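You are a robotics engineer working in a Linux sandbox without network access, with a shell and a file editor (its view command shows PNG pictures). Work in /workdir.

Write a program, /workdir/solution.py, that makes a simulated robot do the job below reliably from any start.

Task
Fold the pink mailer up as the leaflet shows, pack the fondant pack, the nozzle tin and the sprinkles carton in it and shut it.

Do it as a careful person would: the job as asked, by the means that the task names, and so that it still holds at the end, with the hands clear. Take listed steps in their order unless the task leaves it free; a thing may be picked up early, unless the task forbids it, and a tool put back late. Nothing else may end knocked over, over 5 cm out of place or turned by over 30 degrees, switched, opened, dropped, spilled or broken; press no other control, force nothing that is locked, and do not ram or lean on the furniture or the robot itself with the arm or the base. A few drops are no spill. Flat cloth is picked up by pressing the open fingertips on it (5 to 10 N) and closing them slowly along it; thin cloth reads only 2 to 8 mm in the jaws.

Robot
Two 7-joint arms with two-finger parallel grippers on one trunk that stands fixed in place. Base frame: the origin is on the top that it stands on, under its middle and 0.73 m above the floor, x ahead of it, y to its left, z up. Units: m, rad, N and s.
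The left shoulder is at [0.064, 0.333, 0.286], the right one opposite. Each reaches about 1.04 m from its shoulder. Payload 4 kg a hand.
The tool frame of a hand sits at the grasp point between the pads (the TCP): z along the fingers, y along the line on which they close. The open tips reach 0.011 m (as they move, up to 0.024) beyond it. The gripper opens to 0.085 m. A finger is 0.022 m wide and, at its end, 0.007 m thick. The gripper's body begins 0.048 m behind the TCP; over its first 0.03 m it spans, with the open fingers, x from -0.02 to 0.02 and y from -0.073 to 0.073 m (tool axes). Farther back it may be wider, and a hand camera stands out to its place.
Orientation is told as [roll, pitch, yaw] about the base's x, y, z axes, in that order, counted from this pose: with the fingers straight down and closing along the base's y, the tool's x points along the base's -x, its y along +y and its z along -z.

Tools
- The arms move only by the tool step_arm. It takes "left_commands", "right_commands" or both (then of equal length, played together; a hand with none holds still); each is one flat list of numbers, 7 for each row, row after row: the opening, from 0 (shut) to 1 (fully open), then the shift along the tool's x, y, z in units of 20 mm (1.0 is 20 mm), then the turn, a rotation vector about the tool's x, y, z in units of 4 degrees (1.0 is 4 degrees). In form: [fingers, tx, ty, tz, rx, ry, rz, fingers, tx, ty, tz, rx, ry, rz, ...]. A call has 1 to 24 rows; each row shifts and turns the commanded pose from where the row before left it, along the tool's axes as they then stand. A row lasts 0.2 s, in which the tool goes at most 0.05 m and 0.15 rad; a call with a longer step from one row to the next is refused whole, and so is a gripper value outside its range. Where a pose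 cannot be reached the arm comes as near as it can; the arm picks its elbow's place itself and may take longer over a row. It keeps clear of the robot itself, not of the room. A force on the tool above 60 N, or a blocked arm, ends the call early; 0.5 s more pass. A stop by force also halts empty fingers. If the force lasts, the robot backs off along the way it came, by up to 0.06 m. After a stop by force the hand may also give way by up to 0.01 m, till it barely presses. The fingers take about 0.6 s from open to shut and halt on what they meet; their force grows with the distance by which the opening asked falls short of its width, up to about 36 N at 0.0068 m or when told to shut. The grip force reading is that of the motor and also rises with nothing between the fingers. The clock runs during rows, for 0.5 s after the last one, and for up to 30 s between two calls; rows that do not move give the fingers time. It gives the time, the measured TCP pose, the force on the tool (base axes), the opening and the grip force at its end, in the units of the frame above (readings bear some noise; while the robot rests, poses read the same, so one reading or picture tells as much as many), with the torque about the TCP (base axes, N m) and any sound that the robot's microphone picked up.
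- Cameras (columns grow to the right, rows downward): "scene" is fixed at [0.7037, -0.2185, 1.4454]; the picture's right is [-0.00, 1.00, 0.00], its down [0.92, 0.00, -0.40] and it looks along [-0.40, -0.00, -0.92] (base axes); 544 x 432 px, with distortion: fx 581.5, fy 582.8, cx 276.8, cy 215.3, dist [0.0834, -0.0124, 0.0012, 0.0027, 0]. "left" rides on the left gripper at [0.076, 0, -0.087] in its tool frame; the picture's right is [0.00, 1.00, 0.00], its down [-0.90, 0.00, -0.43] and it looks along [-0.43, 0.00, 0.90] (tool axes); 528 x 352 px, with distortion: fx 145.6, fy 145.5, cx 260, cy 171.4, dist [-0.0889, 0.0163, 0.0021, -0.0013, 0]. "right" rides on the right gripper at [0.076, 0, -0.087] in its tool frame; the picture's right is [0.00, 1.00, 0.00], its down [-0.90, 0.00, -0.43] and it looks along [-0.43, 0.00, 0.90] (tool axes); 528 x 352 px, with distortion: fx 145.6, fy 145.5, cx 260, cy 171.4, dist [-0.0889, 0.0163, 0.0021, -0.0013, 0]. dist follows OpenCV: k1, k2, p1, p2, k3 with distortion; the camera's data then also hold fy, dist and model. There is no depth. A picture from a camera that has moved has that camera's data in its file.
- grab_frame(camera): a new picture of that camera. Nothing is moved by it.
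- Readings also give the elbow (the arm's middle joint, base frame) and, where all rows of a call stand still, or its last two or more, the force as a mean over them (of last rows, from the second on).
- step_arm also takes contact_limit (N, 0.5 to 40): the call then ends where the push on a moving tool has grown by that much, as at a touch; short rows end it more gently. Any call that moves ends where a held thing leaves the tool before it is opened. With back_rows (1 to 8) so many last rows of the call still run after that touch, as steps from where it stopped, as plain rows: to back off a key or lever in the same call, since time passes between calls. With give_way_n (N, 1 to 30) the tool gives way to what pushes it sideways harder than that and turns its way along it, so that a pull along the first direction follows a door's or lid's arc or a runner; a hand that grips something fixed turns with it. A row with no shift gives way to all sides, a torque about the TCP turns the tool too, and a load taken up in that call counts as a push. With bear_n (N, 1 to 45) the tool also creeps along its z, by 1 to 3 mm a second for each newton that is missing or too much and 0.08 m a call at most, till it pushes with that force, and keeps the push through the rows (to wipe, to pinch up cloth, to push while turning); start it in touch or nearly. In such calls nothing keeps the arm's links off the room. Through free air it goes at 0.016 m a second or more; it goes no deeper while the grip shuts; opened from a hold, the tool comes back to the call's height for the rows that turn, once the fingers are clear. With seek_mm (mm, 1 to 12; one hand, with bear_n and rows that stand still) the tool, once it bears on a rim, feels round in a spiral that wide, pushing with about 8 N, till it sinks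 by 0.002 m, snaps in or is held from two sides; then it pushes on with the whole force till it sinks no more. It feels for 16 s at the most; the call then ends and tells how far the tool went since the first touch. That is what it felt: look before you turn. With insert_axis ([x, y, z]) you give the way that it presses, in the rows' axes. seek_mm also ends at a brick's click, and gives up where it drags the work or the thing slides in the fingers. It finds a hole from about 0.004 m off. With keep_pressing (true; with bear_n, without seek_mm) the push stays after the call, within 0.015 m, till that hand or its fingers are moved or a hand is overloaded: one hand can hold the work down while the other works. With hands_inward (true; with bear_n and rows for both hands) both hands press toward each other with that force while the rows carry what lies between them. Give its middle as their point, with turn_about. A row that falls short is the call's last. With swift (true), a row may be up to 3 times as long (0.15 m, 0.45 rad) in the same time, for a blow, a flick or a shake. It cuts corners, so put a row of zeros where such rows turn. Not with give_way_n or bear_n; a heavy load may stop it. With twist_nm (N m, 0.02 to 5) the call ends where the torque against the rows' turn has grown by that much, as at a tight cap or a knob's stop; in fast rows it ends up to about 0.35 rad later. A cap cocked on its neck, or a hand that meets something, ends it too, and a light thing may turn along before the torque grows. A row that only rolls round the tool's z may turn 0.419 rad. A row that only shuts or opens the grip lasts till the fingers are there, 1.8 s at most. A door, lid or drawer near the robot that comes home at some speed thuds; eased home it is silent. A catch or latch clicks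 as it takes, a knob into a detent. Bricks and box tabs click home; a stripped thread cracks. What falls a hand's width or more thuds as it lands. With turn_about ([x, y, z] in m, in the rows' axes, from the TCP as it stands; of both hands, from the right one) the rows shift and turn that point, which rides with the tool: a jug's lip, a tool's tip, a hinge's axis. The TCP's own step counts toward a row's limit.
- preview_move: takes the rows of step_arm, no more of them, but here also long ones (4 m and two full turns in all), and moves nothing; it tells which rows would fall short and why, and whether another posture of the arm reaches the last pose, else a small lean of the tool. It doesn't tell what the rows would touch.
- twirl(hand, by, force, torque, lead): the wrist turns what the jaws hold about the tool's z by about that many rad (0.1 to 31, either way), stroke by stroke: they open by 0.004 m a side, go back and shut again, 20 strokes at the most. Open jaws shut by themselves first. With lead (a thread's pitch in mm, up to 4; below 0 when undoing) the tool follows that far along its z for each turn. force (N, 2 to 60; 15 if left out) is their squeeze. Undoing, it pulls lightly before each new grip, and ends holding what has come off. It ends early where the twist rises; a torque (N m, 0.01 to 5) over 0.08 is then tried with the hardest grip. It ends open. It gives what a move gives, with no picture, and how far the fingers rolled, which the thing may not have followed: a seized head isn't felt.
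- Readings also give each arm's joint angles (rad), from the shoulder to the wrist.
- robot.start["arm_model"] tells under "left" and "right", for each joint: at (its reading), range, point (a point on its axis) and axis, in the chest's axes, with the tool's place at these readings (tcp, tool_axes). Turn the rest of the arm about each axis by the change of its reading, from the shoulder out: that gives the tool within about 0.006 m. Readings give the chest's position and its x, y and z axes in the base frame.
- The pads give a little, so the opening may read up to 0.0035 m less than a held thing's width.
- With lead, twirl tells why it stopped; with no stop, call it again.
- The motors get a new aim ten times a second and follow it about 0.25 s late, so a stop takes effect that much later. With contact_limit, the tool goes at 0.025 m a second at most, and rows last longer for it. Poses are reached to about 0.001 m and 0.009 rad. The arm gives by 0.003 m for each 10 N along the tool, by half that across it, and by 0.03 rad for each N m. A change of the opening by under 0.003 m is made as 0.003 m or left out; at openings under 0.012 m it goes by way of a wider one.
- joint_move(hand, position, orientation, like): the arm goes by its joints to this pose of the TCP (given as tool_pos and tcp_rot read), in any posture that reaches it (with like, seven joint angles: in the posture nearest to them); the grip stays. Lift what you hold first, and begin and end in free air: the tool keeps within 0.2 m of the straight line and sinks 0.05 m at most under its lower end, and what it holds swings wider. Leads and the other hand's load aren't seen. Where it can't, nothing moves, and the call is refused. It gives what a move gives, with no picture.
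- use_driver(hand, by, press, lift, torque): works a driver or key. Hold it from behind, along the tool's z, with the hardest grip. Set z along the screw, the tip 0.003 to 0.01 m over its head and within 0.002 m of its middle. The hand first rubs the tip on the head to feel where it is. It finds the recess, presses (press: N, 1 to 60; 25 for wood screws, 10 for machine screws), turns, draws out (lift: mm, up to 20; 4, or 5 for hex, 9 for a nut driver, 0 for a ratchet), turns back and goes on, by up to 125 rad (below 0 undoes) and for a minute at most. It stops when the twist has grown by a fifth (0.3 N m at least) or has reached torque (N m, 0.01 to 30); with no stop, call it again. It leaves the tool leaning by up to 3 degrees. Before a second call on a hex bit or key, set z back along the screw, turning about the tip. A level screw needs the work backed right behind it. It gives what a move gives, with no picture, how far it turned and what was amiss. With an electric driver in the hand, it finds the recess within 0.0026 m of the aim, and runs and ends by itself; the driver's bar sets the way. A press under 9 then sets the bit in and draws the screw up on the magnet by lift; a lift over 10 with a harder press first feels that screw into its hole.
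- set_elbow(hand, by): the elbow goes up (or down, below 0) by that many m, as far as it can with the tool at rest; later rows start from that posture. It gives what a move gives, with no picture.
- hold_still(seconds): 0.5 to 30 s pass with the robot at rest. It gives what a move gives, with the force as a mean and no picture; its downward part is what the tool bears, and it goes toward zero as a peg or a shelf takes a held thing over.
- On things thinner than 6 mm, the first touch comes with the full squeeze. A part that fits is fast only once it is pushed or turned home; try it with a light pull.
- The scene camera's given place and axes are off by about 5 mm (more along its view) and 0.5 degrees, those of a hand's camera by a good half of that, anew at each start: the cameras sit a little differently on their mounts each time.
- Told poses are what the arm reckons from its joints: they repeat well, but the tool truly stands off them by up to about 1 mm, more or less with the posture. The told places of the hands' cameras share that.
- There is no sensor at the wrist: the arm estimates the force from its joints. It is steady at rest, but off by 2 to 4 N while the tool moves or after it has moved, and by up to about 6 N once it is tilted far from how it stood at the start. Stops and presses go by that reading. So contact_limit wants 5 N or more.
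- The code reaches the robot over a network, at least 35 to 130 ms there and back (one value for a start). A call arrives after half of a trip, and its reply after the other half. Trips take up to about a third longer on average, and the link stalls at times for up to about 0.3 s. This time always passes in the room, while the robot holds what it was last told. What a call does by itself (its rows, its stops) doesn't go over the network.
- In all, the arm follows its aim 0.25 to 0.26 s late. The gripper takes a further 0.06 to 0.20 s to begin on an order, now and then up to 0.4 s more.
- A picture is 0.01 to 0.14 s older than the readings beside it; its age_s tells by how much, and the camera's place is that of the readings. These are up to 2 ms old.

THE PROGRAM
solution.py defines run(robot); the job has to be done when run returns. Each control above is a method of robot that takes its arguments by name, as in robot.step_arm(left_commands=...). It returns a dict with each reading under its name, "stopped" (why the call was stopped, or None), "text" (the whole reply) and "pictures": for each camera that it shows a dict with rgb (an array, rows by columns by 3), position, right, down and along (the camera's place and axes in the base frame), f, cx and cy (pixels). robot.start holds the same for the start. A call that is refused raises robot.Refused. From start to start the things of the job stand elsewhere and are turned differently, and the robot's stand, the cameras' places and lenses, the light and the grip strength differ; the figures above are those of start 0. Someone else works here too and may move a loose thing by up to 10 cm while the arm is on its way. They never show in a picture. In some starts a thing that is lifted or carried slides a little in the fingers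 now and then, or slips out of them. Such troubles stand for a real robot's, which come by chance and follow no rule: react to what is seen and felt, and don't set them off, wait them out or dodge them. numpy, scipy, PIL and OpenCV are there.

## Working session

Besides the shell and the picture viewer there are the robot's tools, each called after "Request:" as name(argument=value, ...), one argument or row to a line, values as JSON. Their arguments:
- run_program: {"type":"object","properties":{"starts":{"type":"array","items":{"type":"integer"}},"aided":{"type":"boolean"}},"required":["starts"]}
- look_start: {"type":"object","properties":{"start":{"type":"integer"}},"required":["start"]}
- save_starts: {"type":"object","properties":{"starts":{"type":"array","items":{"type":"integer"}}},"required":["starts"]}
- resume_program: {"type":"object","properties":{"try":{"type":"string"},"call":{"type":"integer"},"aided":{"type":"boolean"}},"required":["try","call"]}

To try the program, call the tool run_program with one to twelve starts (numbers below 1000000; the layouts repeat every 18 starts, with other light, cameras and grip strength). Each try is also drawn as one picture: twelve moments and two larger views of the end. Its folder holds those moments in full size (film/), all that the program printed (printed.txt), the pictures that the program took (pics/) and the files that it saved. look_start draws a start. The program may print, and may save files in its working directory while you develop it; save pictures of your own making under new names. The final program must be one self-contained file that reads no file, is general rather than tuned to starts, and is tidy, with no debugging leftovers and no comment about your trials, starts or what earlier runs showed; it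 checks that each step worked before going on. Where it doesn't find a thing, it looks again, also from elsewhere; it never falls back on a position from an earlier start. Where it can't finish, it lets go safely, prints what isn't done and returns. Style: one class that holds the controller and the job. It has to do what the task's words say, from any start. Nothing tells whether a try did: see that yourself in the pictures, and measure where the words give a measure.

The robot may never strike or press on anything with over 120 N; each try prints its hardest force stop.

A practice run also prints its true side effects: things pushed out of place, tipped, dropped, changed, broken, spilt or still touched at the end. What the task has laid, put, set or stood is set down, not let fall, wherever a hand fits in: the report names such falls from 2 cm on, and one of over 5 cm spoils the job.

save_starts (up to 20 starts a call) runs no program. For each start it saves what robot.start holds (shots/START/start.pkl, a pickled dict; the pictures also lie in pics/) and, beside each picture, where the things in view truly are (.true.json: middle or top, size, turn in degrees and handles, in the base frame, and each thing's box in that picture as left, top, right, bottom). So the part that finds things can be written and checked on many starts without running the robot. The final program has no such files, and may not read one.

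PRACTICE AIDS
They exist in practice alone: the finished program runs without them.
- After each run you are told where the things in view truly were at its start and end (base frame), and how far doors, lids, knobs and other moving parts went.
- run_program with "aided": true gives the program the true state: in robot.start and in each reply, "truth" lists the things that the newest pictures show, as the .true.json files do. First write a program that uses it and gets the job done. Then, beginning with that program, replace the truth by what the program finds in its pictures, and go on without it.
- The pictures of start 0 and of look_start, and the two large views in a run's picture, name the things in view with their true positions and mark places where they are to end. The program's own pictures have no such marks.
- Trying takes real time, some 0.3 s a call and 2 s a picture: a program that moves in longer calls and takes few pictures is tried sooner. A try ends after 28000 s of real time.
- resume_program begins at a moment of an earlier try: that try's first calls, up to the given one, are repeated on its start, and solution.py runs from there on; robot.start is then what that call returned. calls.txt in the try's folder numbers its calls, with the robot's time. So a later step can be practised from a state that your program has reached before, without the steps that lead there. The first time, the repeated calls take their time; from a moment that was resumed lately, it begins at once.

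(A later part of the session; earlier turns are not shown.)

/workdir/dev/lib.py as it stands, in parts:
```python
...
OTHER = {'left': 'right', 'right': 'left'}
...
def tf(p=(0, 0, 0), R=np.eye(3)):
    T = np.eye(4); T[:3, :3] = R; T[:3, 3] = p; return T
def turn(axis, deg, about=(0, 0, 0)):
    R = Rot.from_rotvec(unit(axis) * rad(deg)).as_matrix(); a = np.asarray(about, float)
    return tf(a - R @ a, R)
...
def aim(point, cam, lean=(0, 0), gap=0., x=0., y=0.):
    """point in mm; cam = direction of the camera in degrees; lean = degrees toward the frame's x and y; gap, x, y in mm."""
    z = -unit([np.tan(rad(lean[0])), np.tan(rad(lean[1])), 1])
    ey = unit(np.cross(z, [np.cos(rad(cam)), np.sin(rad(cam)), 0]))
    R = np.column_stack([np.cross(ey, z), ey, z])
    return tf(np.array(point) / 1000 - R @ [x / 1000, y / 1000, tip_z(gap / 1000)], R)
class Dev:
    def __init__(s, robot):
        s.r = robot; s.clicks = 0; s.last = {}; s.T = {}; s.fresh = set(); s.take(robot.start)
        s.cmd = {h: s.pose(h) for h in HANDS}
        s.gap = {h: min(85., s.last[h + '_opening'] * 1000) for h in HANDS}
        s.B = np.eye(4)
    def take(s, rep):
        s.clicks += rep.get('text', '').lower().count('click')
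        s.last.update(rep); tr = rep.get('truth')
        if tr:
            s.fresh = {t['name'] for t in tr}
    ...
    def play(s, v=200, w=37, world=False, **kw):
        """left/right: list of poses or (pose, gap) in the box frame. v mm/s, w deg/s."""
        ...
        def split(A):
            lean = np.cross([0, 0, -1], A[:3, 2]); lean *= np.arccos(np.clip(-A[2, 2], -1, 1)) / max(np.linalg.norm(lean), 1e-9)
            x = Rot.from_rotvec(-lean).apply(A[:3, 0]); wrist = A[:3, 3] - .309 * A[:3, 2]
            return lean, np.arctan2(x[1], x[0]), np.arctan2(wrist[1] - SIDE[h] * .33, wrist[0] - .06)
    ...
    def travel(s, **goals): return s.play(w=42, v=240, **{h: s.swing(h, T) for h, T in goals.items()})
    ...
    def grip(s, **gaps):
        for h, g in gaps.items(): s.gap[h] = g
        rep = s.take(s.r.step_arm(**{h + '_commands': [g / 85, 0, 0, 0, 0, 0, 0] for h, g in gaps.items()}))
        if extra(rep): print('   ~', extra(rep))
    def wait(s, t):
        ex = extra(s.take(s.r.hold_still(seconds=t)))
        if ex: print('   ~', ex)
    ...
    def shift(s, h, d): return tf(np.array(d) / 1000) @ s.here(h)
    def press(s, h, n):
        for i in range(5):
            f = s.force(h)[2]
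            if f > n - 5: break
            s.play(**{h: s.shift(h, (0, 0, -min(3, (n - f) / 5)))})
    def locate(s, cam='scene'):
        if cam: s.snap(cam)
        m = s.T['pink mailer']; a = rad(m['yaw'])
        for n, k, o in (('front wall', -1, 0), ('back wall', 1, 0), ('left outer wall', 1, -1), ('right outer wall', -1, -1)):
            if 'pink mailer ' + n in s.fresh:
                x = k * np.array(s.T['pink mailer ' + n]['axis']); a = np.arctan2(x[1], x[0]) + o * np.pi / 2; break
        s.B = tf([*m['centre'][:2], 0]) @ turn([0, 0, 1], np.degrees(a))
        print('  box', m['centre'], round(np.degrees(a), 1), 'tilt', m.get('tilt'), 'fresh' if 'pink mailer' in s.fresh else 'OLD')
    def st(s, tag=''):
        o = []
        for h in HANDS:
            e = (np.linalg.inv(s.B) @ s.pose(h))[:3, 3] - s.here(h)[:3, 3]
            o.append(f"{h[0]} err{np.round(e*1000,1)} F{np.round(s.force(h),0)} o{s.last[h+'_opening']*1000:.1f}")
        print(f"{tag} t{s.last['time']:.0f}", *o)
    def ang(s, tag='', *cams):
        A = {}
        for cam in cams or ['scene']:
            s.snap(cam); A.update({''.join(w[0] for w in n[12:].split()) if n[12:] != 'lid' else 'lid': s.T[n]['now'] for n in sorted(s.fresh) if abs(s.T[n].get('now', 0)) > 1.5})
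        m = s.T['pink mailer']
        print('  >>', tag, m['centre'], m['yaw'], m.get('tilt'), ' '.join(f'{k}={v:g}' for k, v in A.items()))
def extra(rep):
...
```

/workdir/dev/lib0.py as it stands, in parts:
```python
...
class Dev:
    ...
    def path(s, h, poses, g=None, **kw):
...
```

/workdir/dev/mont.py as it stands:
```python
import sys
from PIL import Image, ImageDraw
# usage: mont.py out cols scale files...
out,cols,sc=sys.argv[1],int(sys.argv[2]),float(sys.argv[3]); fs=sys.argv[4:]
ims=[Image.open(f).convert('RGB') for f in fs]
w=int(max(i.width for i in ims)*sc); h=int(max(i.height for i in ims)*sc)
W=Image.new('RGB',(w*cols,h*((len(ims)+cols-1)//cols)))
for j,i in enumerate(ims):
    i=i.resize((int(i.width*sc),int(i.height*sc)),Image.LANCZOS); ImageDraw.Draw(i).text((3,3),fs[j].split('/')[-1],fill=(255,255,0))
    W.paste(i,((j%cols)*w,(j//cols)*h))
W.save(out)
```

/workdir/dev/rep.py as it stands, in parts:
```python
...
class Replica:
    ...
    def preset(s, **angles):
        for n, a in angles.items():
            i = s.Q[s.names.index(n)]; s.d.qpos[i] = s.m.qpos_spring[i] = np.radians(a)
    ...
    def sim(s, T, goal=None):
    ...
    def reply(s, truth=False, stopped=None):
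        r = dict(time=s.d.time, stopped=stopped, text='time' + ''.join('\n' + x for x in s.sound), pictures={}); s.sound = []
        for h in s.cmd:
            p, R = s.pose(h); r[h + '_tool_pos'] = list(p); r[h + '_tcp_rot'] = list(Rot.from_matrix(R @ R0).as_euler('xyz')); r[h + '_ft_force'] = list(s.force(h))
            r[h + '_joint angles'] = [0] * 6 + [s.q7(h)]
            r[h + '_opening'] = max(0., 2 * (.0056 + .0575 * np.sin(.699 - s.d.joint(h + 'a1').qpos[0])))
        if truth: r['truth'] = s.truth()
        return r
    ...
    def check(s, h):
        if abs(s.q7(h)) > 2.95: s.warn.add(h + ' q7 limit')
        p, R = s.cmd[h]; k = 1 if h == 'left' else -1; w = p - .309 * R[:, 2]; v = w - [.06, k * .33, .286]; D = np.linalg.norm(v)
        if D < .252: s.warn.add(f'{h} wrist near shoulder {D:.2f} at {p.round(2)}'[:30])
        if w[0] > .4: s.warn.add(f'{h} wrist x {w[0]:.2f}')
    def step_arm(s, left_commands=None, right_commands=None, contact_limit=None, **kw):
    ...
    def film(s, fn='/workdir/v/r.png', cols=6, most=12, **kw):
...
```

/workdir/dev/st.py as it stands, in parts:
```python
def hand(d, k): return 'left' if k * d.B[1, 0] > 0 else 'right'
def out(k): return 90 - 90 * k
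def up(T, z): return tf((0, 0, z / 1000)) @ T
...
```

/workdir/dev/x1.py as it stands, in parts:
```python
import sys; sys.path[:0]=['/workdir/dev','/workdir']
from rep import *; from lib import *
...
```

Request:
resume_program(
  try="031_start8",
  call=248,
  aided=true,
)

```text
start 8: the program ran to its end; ended at 378 s after 67 calls; force stops 0; side effects: none; picture: runs/032_start8/film.png
truly, at the start (base frame, m): pink mailer middle [0.166, -0.06, 0.002], turned 81.0 degrees; fondant pack middle [0.187, -0.383, 0.012], turned 0.0 degrees; pink mailer inside top [0.162, -0.059, 0.003], turned 81.0 degrees; nozzle tin middle [0.157, 0.322, 0.011], turned 93.0 degrees; sprinkles carton middle [0.091, 0.226, 0.013], turned 119.0 degrees; pink mailer right front ear middle [0.269, 0.049, 0.002], turned to -0.0 degrees (shut 90.0, open 0.0); pink mailer left front ear middle [0.228, -0.197, 0.002], turned to -0.0 degrees (shut 90.0, open 0.0); pink mailer right inner wall middle [0.198, 0.134, 0.002], turned to 0.0 degrees (shut 90.0, open 0.0); pink mailer right wall top middle [0.193, 0.103, 0.002], turned to 0.0 degrees (shut 90.0, open 0.0); pink mailer front wall middle [0.25, -0.074, 0.002], turned to 0.0 degrees (shut 90.0, open 0.0); pink mailer right outer wall middle [0.188, 0.071, 0.002], turned to -0.0 degrees (shut 90.0, open 0.0); pink mailer left outer wall middle [0.144, -0.191, 0.002], turned to -0.0 degrees (shut 90.0, open 0.0); pink mailer left wall top middle [0.139, -0.222, 0.002], turned to 0.0 degrees (shut 90.0, open 0.0); pink mailer left inner wall middle [0.134, -0.254, 0.002], turned to 0.0 degrees (shut 90.0, open 0.0); pink mailer right back ear middle [0.103, 0.077, 0.002], turned to 0.0 degrees (shut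 90.0, open 0.0)
truly, at the end (base frame, m): pink mailer middle [0.284, 0.017, 0.002], turned 90.0 degrees; fondant pack middle [0.187, -0.383, 0.012], turned 0.0 degrees; pink mailer inside top [0.28, 0.017, 0.003], turned 90.0 degrees; nozzle tin middle [0.157, 0.322, 0.011], turned 93.0 degrees; sprinkles carton middle [0.091, 0.226, 0.013], turned 119.0 degrees; pink mailer right lid wing middle [0.226, 0.13, 0.115], turned to 0.3 degrees (shut 90.0, open 0.0); pink mailer right wall top middle [0.284, 0.117, 0.06], turned to 76.8 degrees (shut 90.0, open 0.0); pink mailer left lid wing middle [0.227, -0.097, 0.115], turned to 0.2 degrees (shut 90.0, open 0.0); pink mailer left wall top middle [0.285, -0.083, 0.06], turned to 79.0 degrees (shut 90.0, open 0.0); pink mailer right outer wall middle [0.284, 0.12, 0.031], turned to 89.7 degrees (shut 90.0, open 0.0); pink mailer right inner wall middle [0.284, 0.113, 0.033], turned to 102.3 degrees (shut 90.0, open 0.0); pink mailer tuck flap middle [0.225, 0.017, 0.195], turned to -0.0 degrees (shut 90.0, open 0.0); pink mailer left outer wall middle [0.285, -0.087, 0.031], turned to 89.6 degrees (shut 90.0, open 0.0); pink mailer left inner wall middle [0.285, -0.08, 0.032], turned to 100.1 degrees (shut 90.0, open 0.0); pink mailer lid middle [0.226, 0.017, 0.114], turned to -0.2 degrees (shut 90.0, open 0.0); pink mailer front wall middle [0.341, 0.017, 0.03], turned to 90.3 degrees (shut 90.0, open 0.0)
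truly, parts that move: pink mailer right front ear turns from 90 (shut) to 0 (open) degrees: -0 at the start, -0 to 91.2 on the way, 89.5 at the end; pink mailer left front ear turns from 90 (shut) to 0 (open) degrees: -0 at the start, -0 to 90.2 on the way, 89.5 at the end; pink mailer right inner wall turns from 90 (shut) to 0 (open) degrees: 0 at the start, 0 to 107.3 on the way, 102.3 at the end; pink mailer right wall top turns from 90 (shut) to 0 (open) degrees: 0 at the start, 0 to 79.8 on the way, 76.8 at the end; pink mailer front wall turns from 90 (shut) to 0 (open) degrees: 0 at the start, 0 to 90.4 on the way, 90.3 at the end; pink mailer right outer wall turns from 90 (shut) to 0 (open) degrees: -0 at the start, -0 to 90.6 on the way, 89.7 at the end; pink mailer left outer wall turns from 90 (shut) to 0 (open) degrees: -0 at the start, -0 to 90.5 on the way, 89.6 at the end; pink mailer left wall top turns from 90 (shut) to 0 (open) degrees: 0 at the start, 0 to 81.9 on the way, 79 at the end
=14 rfe=89.5 riw=102.3 row=89.7 rwt=76.9
   ~ ['stopped in row 11 (right hand): the held thing left the tool; the commanded pose is now the measured one']
lean t353 l err[-4.3  1.7  0. ] F[-5.  1.  2.] o3.1 r err[ 1.5 -0.7  0.7] F[ 6. -2.  0.] o20.4
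    tcp [-102.7   10.9   46. ] y [-0.988  0.006  0.152]
  >> lean [0.284, 0.015, 0.002] 91.0 0 fw=90 lbe=90 lfe=90.2 liw=126.9 low=90.5 lwt=44 rfe=89.5 riw=102.3 row=89.7 rwt=76.8
press 23 t354 l err[-4.3  1.6 -0.1] F[-5.  1.  2.] o3.1 r err[ 1.5 -0.4  4.1] F[ 5. -1. 10.] o20.1
press 16 t355 l err[-4.3  1.5 -0.1] F[-5.  1.  2.] o3.1 r err[ 1.5 -1.2  9.1] F[ 4.  0. 24.] o20.1
press 9 t356 l err[-4.3  1.4  0. ] F[-5.  1.  2.] o3.1 r err[ 1.1 -1.6 14.2] F[ 1.  2. 39.] o21.1
    tcp [-103.1   10.    38.5] y [-0.986  0.003  0.164]
  >> pressed [0.284, 0.015, 0.002] 91.0 0 fw=90 lbe=89.5 lfe=89.5 liw=108.7 low=89.7 lwt=66.4 rfe=89.5 riw=102.3 row=89.7 rwt=76.8 bw=86.7
roll 12 t359 l err[-4.   1.1 -0.2] F[-5.  0.  2.] o3.1 r err[ 2.  -1.8 14.4] F[ 2.  3. 37.] o20.7
    tcp [-103.6    9.8   38.4] y [-0.979  0.005  0.206]
  >> roll [0.285, 0.015, 0.002] 91.0 0 bw=86.7 fw=90 lbe=89.5 lfe=89.5 liw=108 low=89.8 lwt=69.6 riw=102.3 row=89.7 rwt=76.8
roll 15 t362 l err[-3.9  1.3 -0.2] F[-5.  1.  2.] o3.1 r err[ 3.6 -1.8 15.5] F[ 4.  1. 39.] o20.7
    tcp [-103.4    9.8   38.5] y [-0.969  0.014  0.245]
  >> roll [0.285, 0.015, 0.002] 91.0 0 bw=86.7 fw=90 lbe=90 lfe=90 liw=108.9 low=90.4 lwt=68.9 riw=102.3 row=89.7 rwt=76.8
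roll 18 t364 l err[-3.7  1.8  0. ] F[-5.  1.  3.] o3.1 r err[ 4.6 -1.9 15.8] F[ 6.  2. 41.] o21.8
    tcp [-103.8    9.7   38.7] y [-0.959  0.019  0.283]
  >> roll [0.284, 0.015, 0.002] 91.0 0 bw=86.7 fw=90 lbe=90.3 lfe=90.2 liw=109.2 low=90.4 lwt=68.9 riw=102.3 row=89.7 rwt=76.8
   ~ ['heard: click, click']
roll 21 t367 l err[-4.2  2.1  0. ] F[-5.  1.  2.] o3.1 r err[ 4.5 -2.4 13.3] F[ 8. -3. 39.] o23.5
    tcp [-105.2    9.2   37. ] y [-0.943  0.02   0.331]
  >> roll [0.284, 0.013, 0.002] 92.0 0 bw=88 fw=89.2 lbe=90 lfe=90 liw=98.5 low=90.4 lwt=81.9 riw=102.3 row=89.7 rwt=76.8
   ~ ['stopped in row 5 (right hand): the held thing left the tool; the commanded pose is now the measured one']
free t371 l err[-2.4  1.3 -0.1] F[-2.  0.  1.] o2.7 r err[ 0.5  0.  -0.1] F[ 1. -1. -1.] o18.7
  >> free [0.284, 0.017, 0.002] 90.0 0 fw=90.3 lbe=89.5 lfe=89.5 liw=100.1 low=89.6 lwt=79 riw=102.3 row=89.7 rwt=76.8
  >> done [0.284, 0.017, 0.002] 90.0 0 lfe=89.5 liw=100.1 low=89.6 lwt=79 riw=102.3 row=89.7 rwt=76.8 fw=90.3
```

```bash
cd /workdir; head -22 runs/032_start8/printed.txt | cut -c1-200; ls runs/032_start8/pics | grep png | tail -4; python3 dev/mont.py v/m.png 3 1.1 $(ls runs/032_start8/pics/*.png | tail -3); tail -3 runs/032_start8/calls.txt
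```

```text
  >> released [0.312, -0.068, 0.002] 112.0 0 lbe=86.3 lfe=85.4 liw=88.5 rbe=89.5 rfe=89.5 riw=102 row=89.6 rwt=77.1
  box [0.312, -0.068, 0.002] -247.8 tilt 0 fresh
pinch t321 l err[ 0.8 -0.2  0.1] F[-2.  0.  1.] o2.7 r err[-0.1  0.3  0.2] F[ 0. -0. -0.] o29.9
  >> placed [0.285, 0.02, 0.002] 90.0 0 bw=86.2 fw=90 lfe=85.4 liw=88.5 rbe=89.5 rfe=89.5 riw=102.1 row=89.7 rwt=77
push t329 l err[3.3 0.4 0. ] F[ 4. -0.  1.] o3.1 r err[-3.1  1.4  0.8] F[-8. -0.  5.] o0.0
  >> 50 [0.284, 0.024, 0.002] 90.0 0 fw=90.2 lbe=86 lfe=86.3 liw=104.1 low=44.9 lwt=15.9 rfe=89.5 riw=102.2 row=89.7 rwt=76.9
  >> rest [0.285, 0.02, 0.002] 90.0 0 fw=90.2 lbe=86 liw=89.3 low=19.9 lwt=10.2 rbe=89.5 rfe=89.5 riw=102.2 row=89.7 rwt=76.9
outer t340 l err[1.6 0.5 0.4] F[2. 0. 1.] o3.1 r err[-0.7  1.  -0.1] F[-4.  1. -1.] o0.0
  >> outer [0.284, 0.021, 0.003] 90.0 0 fw=90.2 lbe=90 lfe=90 liw=88.7 low=90.4 lwt=10.2 rfe=89.5 riw=102.2 row=89.7 rwt=76.9
  >> outer rest [0.285, 0.02, 0.002] 90.0 0 fw=90.3 lbe=86.1 liw=88.7 low=48.7 lwt=10.2 rbe=89.5 rfe=89.5 riw=102.2 row=89.7 rwt=76.9
caught t346 l err[1.  0.3 0.4] F[1. 0. 1.] o2.7 r err[ 0.2 -0.1  0.3] F[-2.  1. -1.] o85.3
  >> caught [0.285, 0.02, 0.002] 90.0 0 fw=90.2 lbe=89.6 lfe=89.6 liw=88.6 low=90.1 lwt=10.2 rfe=89.5 riw=102.2 row=89.7 rwt=76.9
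down t348 l err[0.7 0.4 0. ] F[ 1. -0.  1.] o3.1 r err[ 0.1 -0.4  0.8] F[-2. -1.  1.] o32.0
  >> down [0.285, 0.021, 0.002] 90.0 0 fw=90.1 lbe=89.5 lfe=89.5 liw=123.9 low=89.8 lwt=14 rfe=89.5 riw=102.3 row=89.7 rwt=76.9
   ~ ['stopped in row 11 (right hand): the held thing left the tool; the commanded pose is now the measured one']
lean t353 l err[-4.3  1.7  0. ] F[-5.  1.  2.] o3.1 r err[ 1.5 -0.7  0.7] F[ 6. -2.  0.] o20.4
    tcp [-102.7   10.9   46. ] y [-0.988  0.006  0.152]
  >> lean [0.284, 0.015, 0.002] 91.0 0 fw=90 lbe=90 lfe=90.2 liw=126.9 low=90.5 lwt=44 rfe=89.5 riw=102.3 row=89.7 rwt=76.8
press 23 t354 l err[-4.3  1.6 -0.1] F[-5.  1.  2.] o3.1 r err[ 1.5 -0.4  4.1] F[ 5. -1. 10.] o20.1
press 16 t355 l err[-4.3  1.5 -0.1] F[-5.  1.  2.] o3.1 r err[ 1.5 -1.2  9.1] F[ 4.  0. 24.] o20.1
press 9 t356 l err[-4.3  1.4  0. ] F[-5.  1.  2.] o3.1 r err[ 1.1 -1.6 14.2] F[ 1.  2. 39.] o21.1
    tcp [-103.1   10.    38.5] y [-0.986  0.003  0.164]
361_left.png
365_scene.png
366_left.png
367_right.png
313 377.7 s grab_frame
314 377.9 s grab_frame
315 378.0 s grab_frame
```

View /workdir/v/m.png

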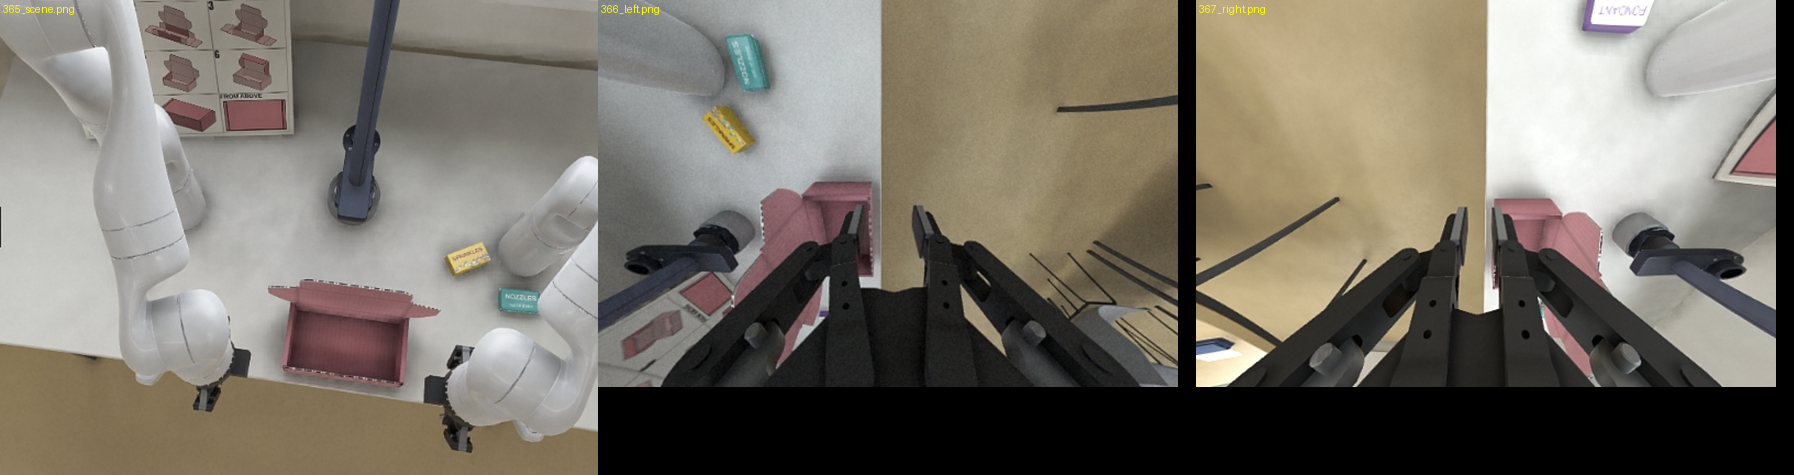

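```bash
cd /workdir
cat >> dev/st.py <<'E'
HINGE = np.array([0, 59.5, 59.2])
def lid(t): return tf(HINGE / 1000) @ turn([1, 0, 0], t)
def wings(d, top=94, tilt=45):
    G = lambda k, a, t: lid(t) @ turn([0, 0, 1], -k * a, (k * .092, 0, 0)) @ aim((k * 124, 0, 66), out(k), (k * 6, 0))
    back = lambda T, z: T @ tf((0, 0, -z / 1000))
    both = lambda f: {hand(d, k): f(k) for k in (1, -1)}
    d.grip(left=36, right=36); d.travel(**both(lambda k: back(G(k, 0, -3), 50))); d.play(**both(lambda k: G(k, 0, -3)))
    d.grip(left=0, right=0); d.st('pinch'); d.ang('pinch', 'left')
    d.play(**both(lambda k: [G(k, a, -3) for a in np.linspace(0, top, 9)[1:]])); d.st('folded'); d.ang('folded', 'scene', 'left')
    d.play(**both(lambda k: [G(k, top, t) for t in np.linspace(-3, tilt, 7)[1:]]), w=25); d.wait(2); d.st('tilted'); d.ang('tilted', 'left', 'right')
    d.grip(left=18, right=18); d.play(**both(lambda k: back(G(k, top, tilt), 75))); d.ang('released', 'scene', 'left')
def tuck(d, P='left'):
    H = OTHER[P]; k = 1 if hand(d, 1) == P else -1
    def tip(t, b, lean, r=51, x=0, off=0):
        e = (lid(t) @ turn([1, 0, 0], b, (0, 0, .1097)) @ [0, (1.5 + off) / 1000, (109.7 + r) / 1000, 1])[:3] * 1000
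        return aim(e + (k * 15, 0, 0), -90, (0, -lean), x=x)
    stop = lambda v, z: aim((-k * 5, v, z), 90, (0, 8), x=-11)
    d.grip(left=0, right=0)
    d.play(**{P: d.shift(P, (0, 0, 60)), H: d.shift(H, (-k * 60, 0, 40))})
    d.travel(**{P: up(tip(22, 0, 0), 30), H: aim((-k * 190, 90, 170), 90, (0, 8))})
    d.play(**{H: [stop(90, 120), stop(70, 48), stop(60, 48)], P: [None, None, tip(22, 0, 0)]}); d.st('stop'); d.ang('stop', P)
    d.play(**{P: [tip(t, 0, t - 20) for t in (30, 38, 46)]}, v=100); d.ang('ramp', P)
    for bs in ((15, 30, 45), (60, 75, 92)):
        d.play(**{P: [tip(46, b, 26 + b / 5) for b in bs]}, v=60); d.st('edge'); d.ang('edge', P)
    d.play(**{P: [tip(46, 100, 40, 40, -11), tip(48, 108, 30, 40, -11), tip(55, 108, 20, 40, -11)]}, v=60); d.st('over'); d.ang('over', P)
    d.play(**{P: [tip(61, 107, 12, 40, -11), tip(67, 104, 10, 40, -11)]}, v=40); d.wait(1.5); d.st('in'); d.ang('in', P)
    top = lambda t, off=0: aim((lid(t) @ [k * .015, (1.5 + off) / 1000, .085, 1])[:3] * 1000, -90, x=11)
    d.play(**{P: [d.shift(P, (0, -15, 5)), d.shift(P, (0, -15, 60)), top(60, 10)]}); d.ang('let go', P)
    d.play(**{P: [top(70), top(80), top(91)]}, v=60); d.wait(4); d.st('shut'); d.ang('shut', P)
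    d.play(**{P: d.shift(P, (0, 0, 100)), H: d.shift(H, (0, 20, 10))}); d.wait(3); d.ang('end', P)
E
cat > dev/e29.py <<'E'
def run(robot):
    d = Dev(robot); d.locate('scene')
    wings(d); tuck(d)
E
cat dev/lib.py dev/st.py dev/e29.py > solution.py
cat > dev/t2.py <<'E'
import sys,time; sys.path[:0]=['/workdir/dev','/workdir']
from rep import *
import solution
kw=eval('dict('+(sys.argv[1] if len(sys.argv)>1 else '')+')'); f=kw.pop('film',{}); views=kw.pop('views',None); every=kw.pop('every',0)
r=Replica(**kw); r.every=every
A={'front wall':90,'back wall':87}
for s in ('left','right'): A.update({s+' front ear':90,s+' back ear':90,s+' outer wall':90,s+' wall top':80,s+' inner wall':100}); r.latched.add(s)
r.preset(**A)
for n in A: r.m.jnt_stiffness[r.m.joint(n).id]=3
mujoco.mj_forward(r.m,r.d); r.sim(.5); r.start=r.reply(truth=True)
if views: r.views=views
solution.run(r); r.film(**f)
E
time python3 dev/t2.py "pose=(.285,0.017,90),muf=1.,views=[(0,8,.42),(-70,25,.5)],film=dict(cols=7,most=14,W=260,H=230,at=(0,0,.13))" | sed -E 's/ (lbe|lfe|liw|low|lwt|rbe|rfe|riw|row|rwt)=[0-9.]+//g' | cut -c1-260
```

```text
      contacts:  
  box [0.285, 0.017, 0.0015] 90.0 tilt 0.0 fresh
pinch t7 l err[-2.6  0.5  2.2] F[-5.  1.  7.] o0.0 r err[2.6 0.6 2.3] F[5. 1. 8.] o0.0
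      contacts: L pad1/R lid wing 29, L pad-1/R lid wing 56, L lid wing/R pad1 42, L lid wing/R pad-1 25 
  >> pinch [0.2821, 0.0169, 0.0015] 90.0 0.0 bw=89.4 fw=90 lid=-2.2
folded t11 l err[0.2 0.5 2.2] F[0. 1. 7.] o2.8 r err[-0.3  0.6  2.2] F[-1.  1.  7.] o2.8
      contacts: L pad1/R lid wing 42, L pad-1/R lid wing 26, L lid wing/R pad1 26, L lid wing/R pad-1 41 
      contacts:  
  >> folded [0.2833, 0.017, 0.0015] 90.0 0.0 bw=89.3 fw=90.1 llw=93.7 lid=-2.1 rlw=93.8 tf=2.2
tilted t16 l err[ 0.3 -0.2  1.8] F[ 1. -0.  6.] o2.8 r err[-0.2 -0.1  1.9] F[-0. -0.  6.] o2.8
      contacts: L pad1/R lid wing 27, L pad-1/R lid wing 27, L lid wing/R pad1 25, L lid wing/R pad-1 26 ['left wrist x 0.41', 'left wrist x 0.43', 'left wrist x 0.45', 'left wrist x 0.48', 'left wrist x 0.50', 'left wrist x 0.52', 'left wrist x 0.54', 'left w
      contacts:  
  >> tilted [0.2829, 0.0171, 0.0015] 90.0 0.0 bw=88.2 fw=90.1 llw=93.7 lid=47.4 rlw=93.8 tf=2.4
      contacts: L pad1/R lid wing 6, L pad-1/R lid wing 7, L lid wing/R pad1 6, L lid wing/R pad-1 6 ['left wrist x 0.55', 'left wrist x 0.58', 'left wrist x 0.61', 'right wrist x 0.55', 'right wrist x 0.58', 'right wrist x 0.61']
      contacts:  
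  >> released [0.2826, 0.0172, 0.0015] 90.0 0.0 bw=88.4 fw=90 llw=86.9 lid=38.7 rlw=86.9 tf=2.3
stop t28 l err[0.  0.  0.1] F[-0.  0.  0.] o0.0 r err[-0.   0.2  0.1] F[-0.  0.  0.] o0.0
      contacts: back wall/R pad1 2, back wall/R pad-1 2 ['left wrist x 0.40', 'left wrist x 0.42', 'left wrist x 0.43', 'left wrist x 0.45', 'left wrist x 0.46', 'left wrist x 0.47', 'left wrist x 0.49', 'left wrist x 0.50', 'left wrist x 0.52', 'left wrist x 
  >> stop [0.2842, 0.0172, 0.0015] 90.0 0.0 bw=88.3 fw=89.8 llw=85.4 lid=30.3 rlw=85.4 tf=2
      contacts: back wall/R pad-1 0, L pad1/tuck flap 1, L pad-1/tuck flap 1 ['left wrist x 0.43', 'left wrist x 0.46', 'left wrist x 0.49']
  >> ramp [0.2843, 0.0171, 0.002] 90.0 0.5 bw=88.5 fw=89.9 llw=87.1 lid=41.9 rlw=87.1 tf=15.9
edge t31 l err[ 0.  -1.2  0.8] F[ 0. -2.  3.] o0.0 r err[-0.   0.6 -0. ] F[-0.  1. -0.] o0.0
      contacts: L pad1/tuck flap 2, L pad-1/tuck flap 2, back wall/R pad-1 1, back wall/R pad1 0 ['left wrist x 0.50', 'left wrist x 0.51', 'left wrist x 0.52', 'left wrist x 0.53', 'left wrist x 0.54', 'left wrist x 0.55']
  >> edge [0.2837, 0.0171, 0.0015] 90.0 0.0 bw=88.3 fw=89.9 llw=87.5 lid=49.2 rlw=87.5 tf=40.3
edge t33 l err[ 0.1 -2.3  0.6] F[ 0. -5.  2.] o0.0 r err[-0.2  1.9  0. ] F[-0.  4.  0.] o0.0
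      contacts: back wall/R pad1 1, back wall/R pad-1 3, L pad1/tuck flap 2, L pad-1/tuck flap 3 ['left wrist x 0.55', 'left wrist x 0.56', 'left wrist x 0.57']
  >> edge [0.2825, 0.0171, 0.0016] 90.2 0.1 bw=88.3 fw=89.9 llw=87.5 lid=49.2 rlw=87.5 tf=86.7
over t34 l err[ 0.1 -2.3  1. ] F[ 0. -5.  3.] o0.0 r err[-0.2  2.1 -0. ] F[-0.  4. -0.] o0.0
      contacts: back wall/R pad1 1, back wall/R pad-1 4, L pad1/tuck flap 2, L pad-1/tuck flap 4 ['left wrist x 0.45', 'left wrist x 0.48', 'left wrist x 0.50', 'left wrist x 0.53', 'left wrist x 0.55']
  >> over [0.2823, 0.0171, 0.0015] 90.2 0.0 bw=88.1 fw=89.9 llw=87.5 lid=57.4 rlw=87.5 tf=101.6
in t37 l err[ 0.1 -1.9  2. ] F[ 0. -4.  7.] o0.0 r err[-0.2  1.9  0. ] F[-0.  4.  0.] o0.0
      contacts: back wall/R pad1 1, back wall/R pad-1 5, L pad1/tuck flap 4, L pad-1/tuck flap 6 ['left wrist x 0.40', 'left wrist x 0.41', 'left wrist x 0.43']
  >> in [0.2823, 0.0171, 0.0015] 90.2 0.0 bw=88.4 fw=89.9 llw=87.5 lid=65.4 rlw=87.5 tf=100.4
      contacts: back wall/R pad-1 20, L pad-1/tuck flap 16, L pad1/tuck flap 9, back wall/R pad1 8, L follower1/lid 11, L follower-1/lid 5 ['left wrist x 0.42']
  >> let go [0.2862, 0.0182, 0.0106] 91.2 9.3 bw=87.1 fw=90 llw=87.1 lid=43.8 rlw=87.1 tf=148.1
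shut t45 l err[  2.8 -19.5   6.4] F[  6. -39.  21.] o0.0 r err[-1.8 17.5 -2.6] F[-4. 35. -9.] o0.0
      contacts: back wall/R pad-1 36, L follower1/lid 38, L follower-1/lid 13, L pad-1/tuck flap 9, back wall/R pad1 6, front wall/L pad1 4 
  >> shut [0.2801, 0.0188, 0.0085] 93.1 7.1 bw=80 fw=86.8 llw=87.6 lid=82.8 rlw=87.6 tf=115
      contacts: front wall/L pad1 6, back wall/R pad-1 34, L follower1/lid 32, L follower-1/lid 4, L pad-1/tuck flap 7, front wall/L pad-1 1, L pad1/tuck flap 4 
  >> end [0.7995, 0.0252, -3.6647] 102.6 93.7 bw=88.5 fw=90.3 llw=87.6 lid=61.1 rlw=87.6 tf=76.2
real	0m14.633s
user	0m14.346s
sys	0m0.184s
```

View /workdir/v/r.png

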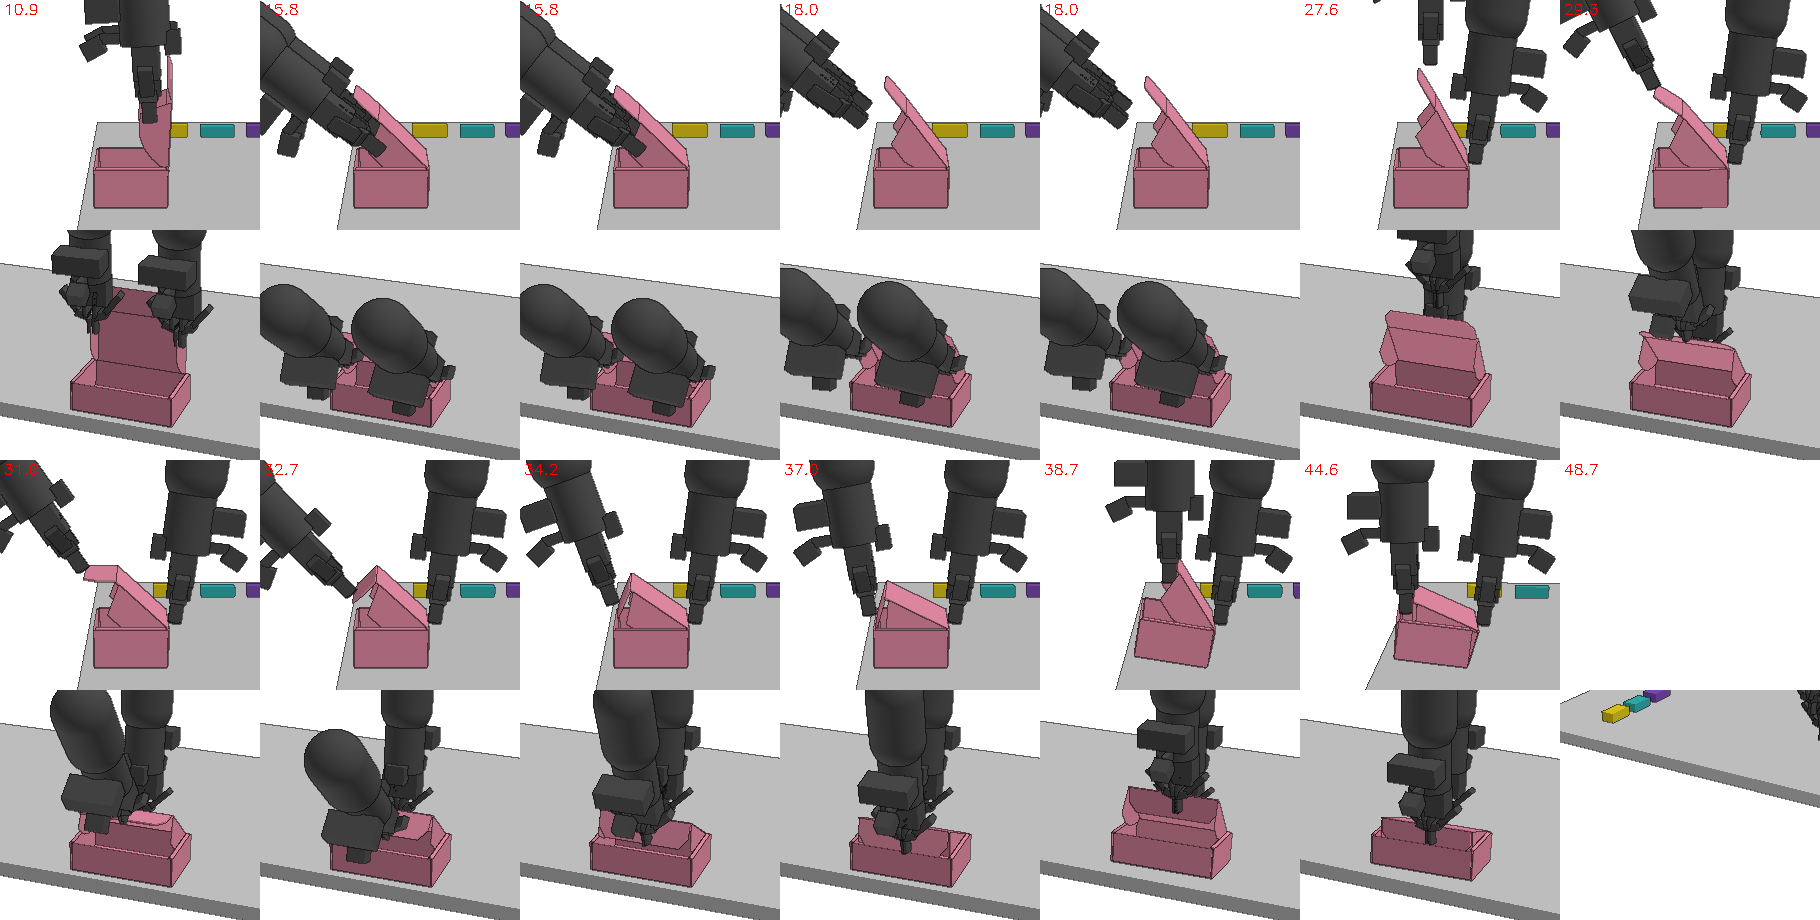

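```bash
cd /workdir; python3 - <<'E'
s=open('dev/st.py').read()
s=s[:s.index('def tuck(')]+'''def tuck(d, P='left'):
    H = OTHER[P]; k = 1 if hand(d, 1) == P else -1
    def tip(t, b, lean, r=51, x=0, off=0):
        e = (lid(t) @ turn([1, 0, 0], b, (0, 0, .1097)) @ [0, (1.5 + off) / 1000, (109.7 + r) / 1000, 1])[:3] * 1000
        return aim(e + (k * 22, 0, 0), -90, (0, -lean), x=x)
    stop = lambda v, z: aim((k * 10, v, z), 90, (0, 8), x=-11, gap=80)
    d.grip(**{P: 0, H: 80})
    d.play(**{P: d.shift(P, (0, 0, 60)), H: d.shift(H, (-k * 60, 0, 40))})
    d.travel(**{P: up(tip(22, 0, 0), 30), H: aim((-k * 210, 90, 170), 90, (0, 8))})
    d.play(**{H: [stop(90, 120), stop(72, 48), stop(61, 46)], P: [None, None, tip(22, 0, 0)]}); d.st('stop'); d.ang('stop', P)
    d.play(**{P: [tip(t, 0, t - 20) for t in (30, 38, 46)]}, v=100); d.ang('ramp', P)
    d.play(**{P: [tip(44, b, 26 + b / 5) for b in (15, 30, 45, 60, 75, 90, 100, 112)]}, v=60); d.wait(3); d.st('edge'); d.ang('edge', P)
    face = lambda t, b, lean, off=0: tip(t, b, lean, 27, -11, off)
    d.play(**{P: [tip(42, 85, 35), tip(40, 50, 20), face(36, 62, -10, 12)]}, v=100); d.ang('creased', P)
    d.play(**{P: [face(41, 64, -8), face(42, 80, 0), face(43, 100, 8), face(45, 120, 10)]}, v=60); d.st('face'); d.ang('face', P)
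    d.play(**{P: [face(54, 120, 10), face(62, 118, 10), face(69, 112, 10), face(75, 102, 10)]}, v=60); d.wait(1); d.st('in'); d.ang('in', P)
    top = lambda t, off=0: aim((lid(t) @ [k * .022, (1.5 + off) / 1000, .085, 1])[:3] * 1000, -90, x=11)
    d.play(**{P: [d.shift(P, (0, -20, 5)), d.shift(P, (0, -30, 70)), top(45, 10)]}); d.ang('let go', P)
    d.play(**{P: [top(60), top(70), top(80), top(91)]}, v=80); d.wait(4); d.st('shut'); d.ang('shut', P)
    d.play(**{P: d.shift(P, (0, 0, 100)), H: d.shift(H, (0, 20, 10))}); d.wait(3); d.ang('end', P)
'''
open('dev/st.py','w').write(s)
s=open('dev/rep.py').read().replace("if w[0] > .4: s.warn.add(f'{h} wrist x {w[0]:.2f}')","if w[0] > .4 and s.kind == 'B': s.warn.add(f'{h} wrist x')")
open('dev/rep.py','w').write(s)
E
cat dev/lib.py dev/st.py dev/e29.py > solution.py
for mu in 1. .6; do python3 dev/t2.py "pose=(.285,0.017,90),muf=$mu,views=[(0,8,.3)],film=dict(cols=5,most=9,W=300,H=260,at=(0,0,.11))" | sed -E 's/ (lbe|lfe|liw|low|lwt|rbe|rfe|riw|row|rwt)=[0-9.]+//g' | cut -c1-160 | tail -24; done
```

```text
  >> released [0.2826, 0.0172, 0.0015] 90.0 0.0 bw=88.4 fw=90 llw=86.9 lid=38.7 rlw=86.9 tf=2.3
stop t28 l err[0.  0.  0.1] F[-0.  0.  0.] o0.0 r err[0.  0.2 0.1] F[0. 0. 0.] o80.0
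      contacts: back wall/R pad1 0, back wall/R pad-1 1 
  >> stop [0.2832, 0.0171, 0.0015] 90.0 0.0 bw=88.3 fw=89.8 llw=85.4 lid=30.4 rlw=85.4 tf=2.1
      contacts: L pad1/tuck flap 1, L pad-1/tuck flap 1 
  >> ramp [0.2833, 0.0171, 0.0021] 90.0 0.7 bw=88.5 fw=89.8 llw=87.1 lid=41.6 rlw=87.1 tf=15.9
edge t36 l err[-0.  -2.2  0.7] F[-0. -4.  2.] o0.0 r err[-0.3  2.4 -0. ] F[-1.  5. -0.] o80.0
      contacts: L pad1/tuck flap 3, L pad-1/tuck flap 3, back wall/R pad-1 1, back wall/R pad1 1 
  >> edge [0.2818, 0.017, 0.0021] 90.0 0.7 bw=88 fw=89.8 llw=87.4 lid=47.3 rlw=87.4 tf=109.1
      contacts: back wall/R pad1 1, back wall/R pad-1 1, L pad1/tuck flap 1, L pad-1/tuck flap 1 
  >> creased [0.2835, 0.0172, 0.0015] 90.0 0.0 bw=88.1 fw=89.8 llw=87 lid=39.9 rlw=87 tf=62.6
face t40 l err[ 0.  -2.4  1.5] F[ 0. -5.  5.] o0.0 r err[-0.1  1.5 -0.1] F[-0.  3. -0.] o80.0
      contacts: back wall/R pad1 1, back wall/R pad-1 1, L pad1/tuck flap 2, L pad-1/tuck flap 2 
  >> face [0.2828, 0.0172, 0.0015] 90.0 0.0 bw=87 fw=89.8 llw=87.2 lid=46.1 rlw=87.2 tf=108.9
in t43 l err[ 0.  -0.8  0.6] F[ 0. -2.  2.] o0.0 r err[-0.   1.1  0. ] F[-0.  2.  0.] o80.0
      contacts: back wall/R pad1 1, back wall/R pad-1 1, L pad1/tuck flap 1, L pad-1/tuck flap 2 
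  >> in [0.2821, 0.0172, 0.0015] 90.0 0.0 bw=88.5 fw=88.5 llw=87.6 lid=72.9 rlw=87.6 tf=98.7
      contacts: back wall/R pad1 0, L box/R wrist 6 
  >> let go [0.2832, 0.0172, 0.0015] 90.0 0.0 bw=88.3 fw=87.8 llw=87.6 lid=73 rlw=87.6 tf=97.9
shut t51 l err[0.  0.4 7.3] F[ 0.  1. 24.] o0.0 r err[-0.1 -0.3 -6.5] F[ -0.  -1. -21.] o80.0
      contacts: L box/R wrist 13, L box/R body 4, back wall/R pad-1 1, back wall/R pad1 0, L pad1/lid 4, L pad-1/lid 1, L box/R box 12 
  >> shut [0.2831, 0.0172, 0.0015] 90.0 0.0 bw=88.3 fw=89.2 llw=87.6 lid=87.8 rlw=87.6 tf=91.1
      contacts: L box/R box 7 
  >> end [0.2842, 0.0172, 0.0015] 90.0 0.0 bw=86.6 fw=89.1 llw=87.6 lid=86.2 rlw=87.6 tf=91.6
  >> released [0.2846, 0.0168, 0.0015] 90.0 0.0 bw=88.4 fw=90 llw=86.5 lid=36.7 rlw=86.5
stop t28 l err[0.  0.  0.1] F[-0.  0.  0.] o0.0 r err[-0.  0.  0.] F[-0.  0.  0.] o80.0
      contacts:  
  >> stop [0.2845, 0.0168, 0.0015] 90.0 0.0 bw=88.3 fw=89.8 llw=85.4 lid=30.1 rlw=85.4 tf=2.4
      contacts: L pad1/tuck flap 1, L pad-1/tuck flap 1 
  >> ramp [0.2845, 0.0168, 0.0015] 90.0 0.0 bw=88.4 fw=89.9 llw=87 lid=40.9 rlw=87 tf=16.4
edge t36 l err[ 0.  -2.1  0.6] F[ 0. -4.  2.] o0.0 r err[-0.1  2.2 -0. ] F[-0.  4. -0.] o80.0
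      contacts: L pad1/tuck flap 3, L pad-1/tuck flap 3, back wall/R pad1 1, back wall/R pad-1 1 
  >> edge [0.282, 0.0168, 0.0021] 90.0 0.7 bw=87.9 fw=89.9 llw=87.3 lid=45.9 rlw=87.3 tf=109.7
      contacts: back wall/R pad1 1, back wall/R pad-1 1, L pad1/tuck flap 1, L pad-1/tuck flap 1 
  >> creased [0.2835, 0.0168, 0.0015] 90.0 0.0 bw=88 fw=89.8 llw=86.9 lid=39.1 rlw=86.9 tf=63
face t40 l err[ 0.  -2.   1.3] F[ 0. -4.  4.] o0.0 r err[-0.   1.2 -0.1] F[-0.  2. -0.] o80.0
      contacts: back wall/R pad1 1, back wall/R pad-1 1, L pad1/tuck flap 1, L pad-1/tuck flap 2 
  >> face [0.283, 0.0168, 0.0015] 90.0 0.0 bw=87.3 fw=89.9 llw=87 lid=42.8 rlw=87 tf=109.9
in t43 l err[ 0.  -1.1  0.6] F[ 0. -2.  2.] o0.0 r err[-0.   1.1  0. ] F[-0.  2.  0.] o80.0
      contacts: back wall/R pad1 1, back wall/R pad-1 1, L pad1/tuck flap 1, L pad-1/tuck flap 3 
  >> in [0.2822, 0.0168, 0.0015] 90.0 0.0 bw=88.4 fw=89 llw=87.6 lid=70 rlw=87.6 tf=99.7
      contacts: back wall/R pad1 0, back wall/R pad-1 0, L box/R wrist 6 
  >> let go [0.2843, 0.0168, 0.0015] 90.0 0.0 bw=87.9 fw=90.2 llw=87.5 lid=64.3 rlw=87.5 tf=63.7
shut t51 l err[ 0.1 -0.4  7.8] F[ 0. -1. 26.] o0.0 r err[-0.  -0.4 -6.2] F[ -0.  -1. -20.] o80.0
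      contacts: L box/R wrist 8, L box/R body 4, L pad1/lid 5, L pad-1/lid 1, L box/R box 11 
  >> shut [0.284, 0.0168, 0.0015] 90.0 0.0 bw=90 fw=90.8 llw=87.6 lid=85.7 rlw=87.6 tf=58.7
      contacts: L pad1/lid 1, L pad-1/lid 0, L box/R box 7 
  >> end [0.2841, 0.0169, 0.0015] 90.0 0.0 bw=88.2 fw=90.1 llw=87.6 lid=72.1 rlw=87.6 tf=61.2
```

View /workdir/v/r.png

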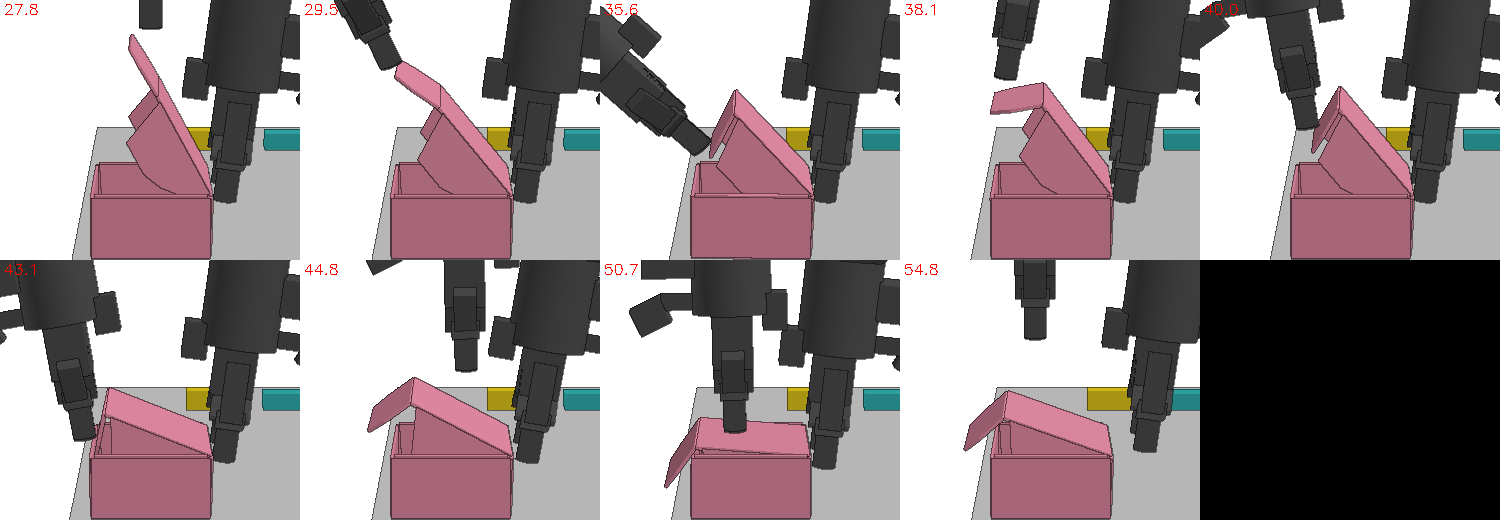

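```bash
cd /workdir; python3 - <<'E'
s=open('dev/st.py').read()
s=s.replace("""d.play(**{P: [d.shift(P, (0, -20, 5)), d.shift(P, (0, -30, 70)), top(45, 10)]}); d.ang('let go', P)""","""d.play(**{P: [d.shift(P, (0, -20, 5)), d.shift(P, (0, -30, 70))]}); d.play(**{H: [stop(90, 60), stop(90, 120), aim((-k * 230, 70, 150), 90, (0, 8))]}); d.play(**{P: top(45, 10)}); d.ang('let go', P, H)""")
s=s.replace("""d.play(**{P: d.shift(P, (0, 0, 100)), H: d.shift(H, (0, 20, 10))}); d.wait(3); d.ang('end', P)""","""d.play(**{P: d.shift(P, (0, 0, 100))}); d.wait(3); d.ang('end', P, H); d.wait(10); d.ang('later', P, H, 'scene')""")
open('dev/st.py','w').write(s)
s=open('dev/lib.py').read()
s=s.replace("for k, v in A.items()))","for k, v in A.items() if k not in s.quiet))").replace("class Dev:\n","class Dev:\n    quiet = ()\n")
open('dev/lib.py','w').write(s)
E
cat > dev/e29.py <<'E'
def run(robot):
    d = Dev(robot); d.locate('scene'); d.quiet = 'lbe lfe liw low rbe rfe riw row'.split()
    wings(d); tuck(d)
E
cat dev/lib.py dev/st.py dev/e29.py > solution.py
```

```text
(no output)
```

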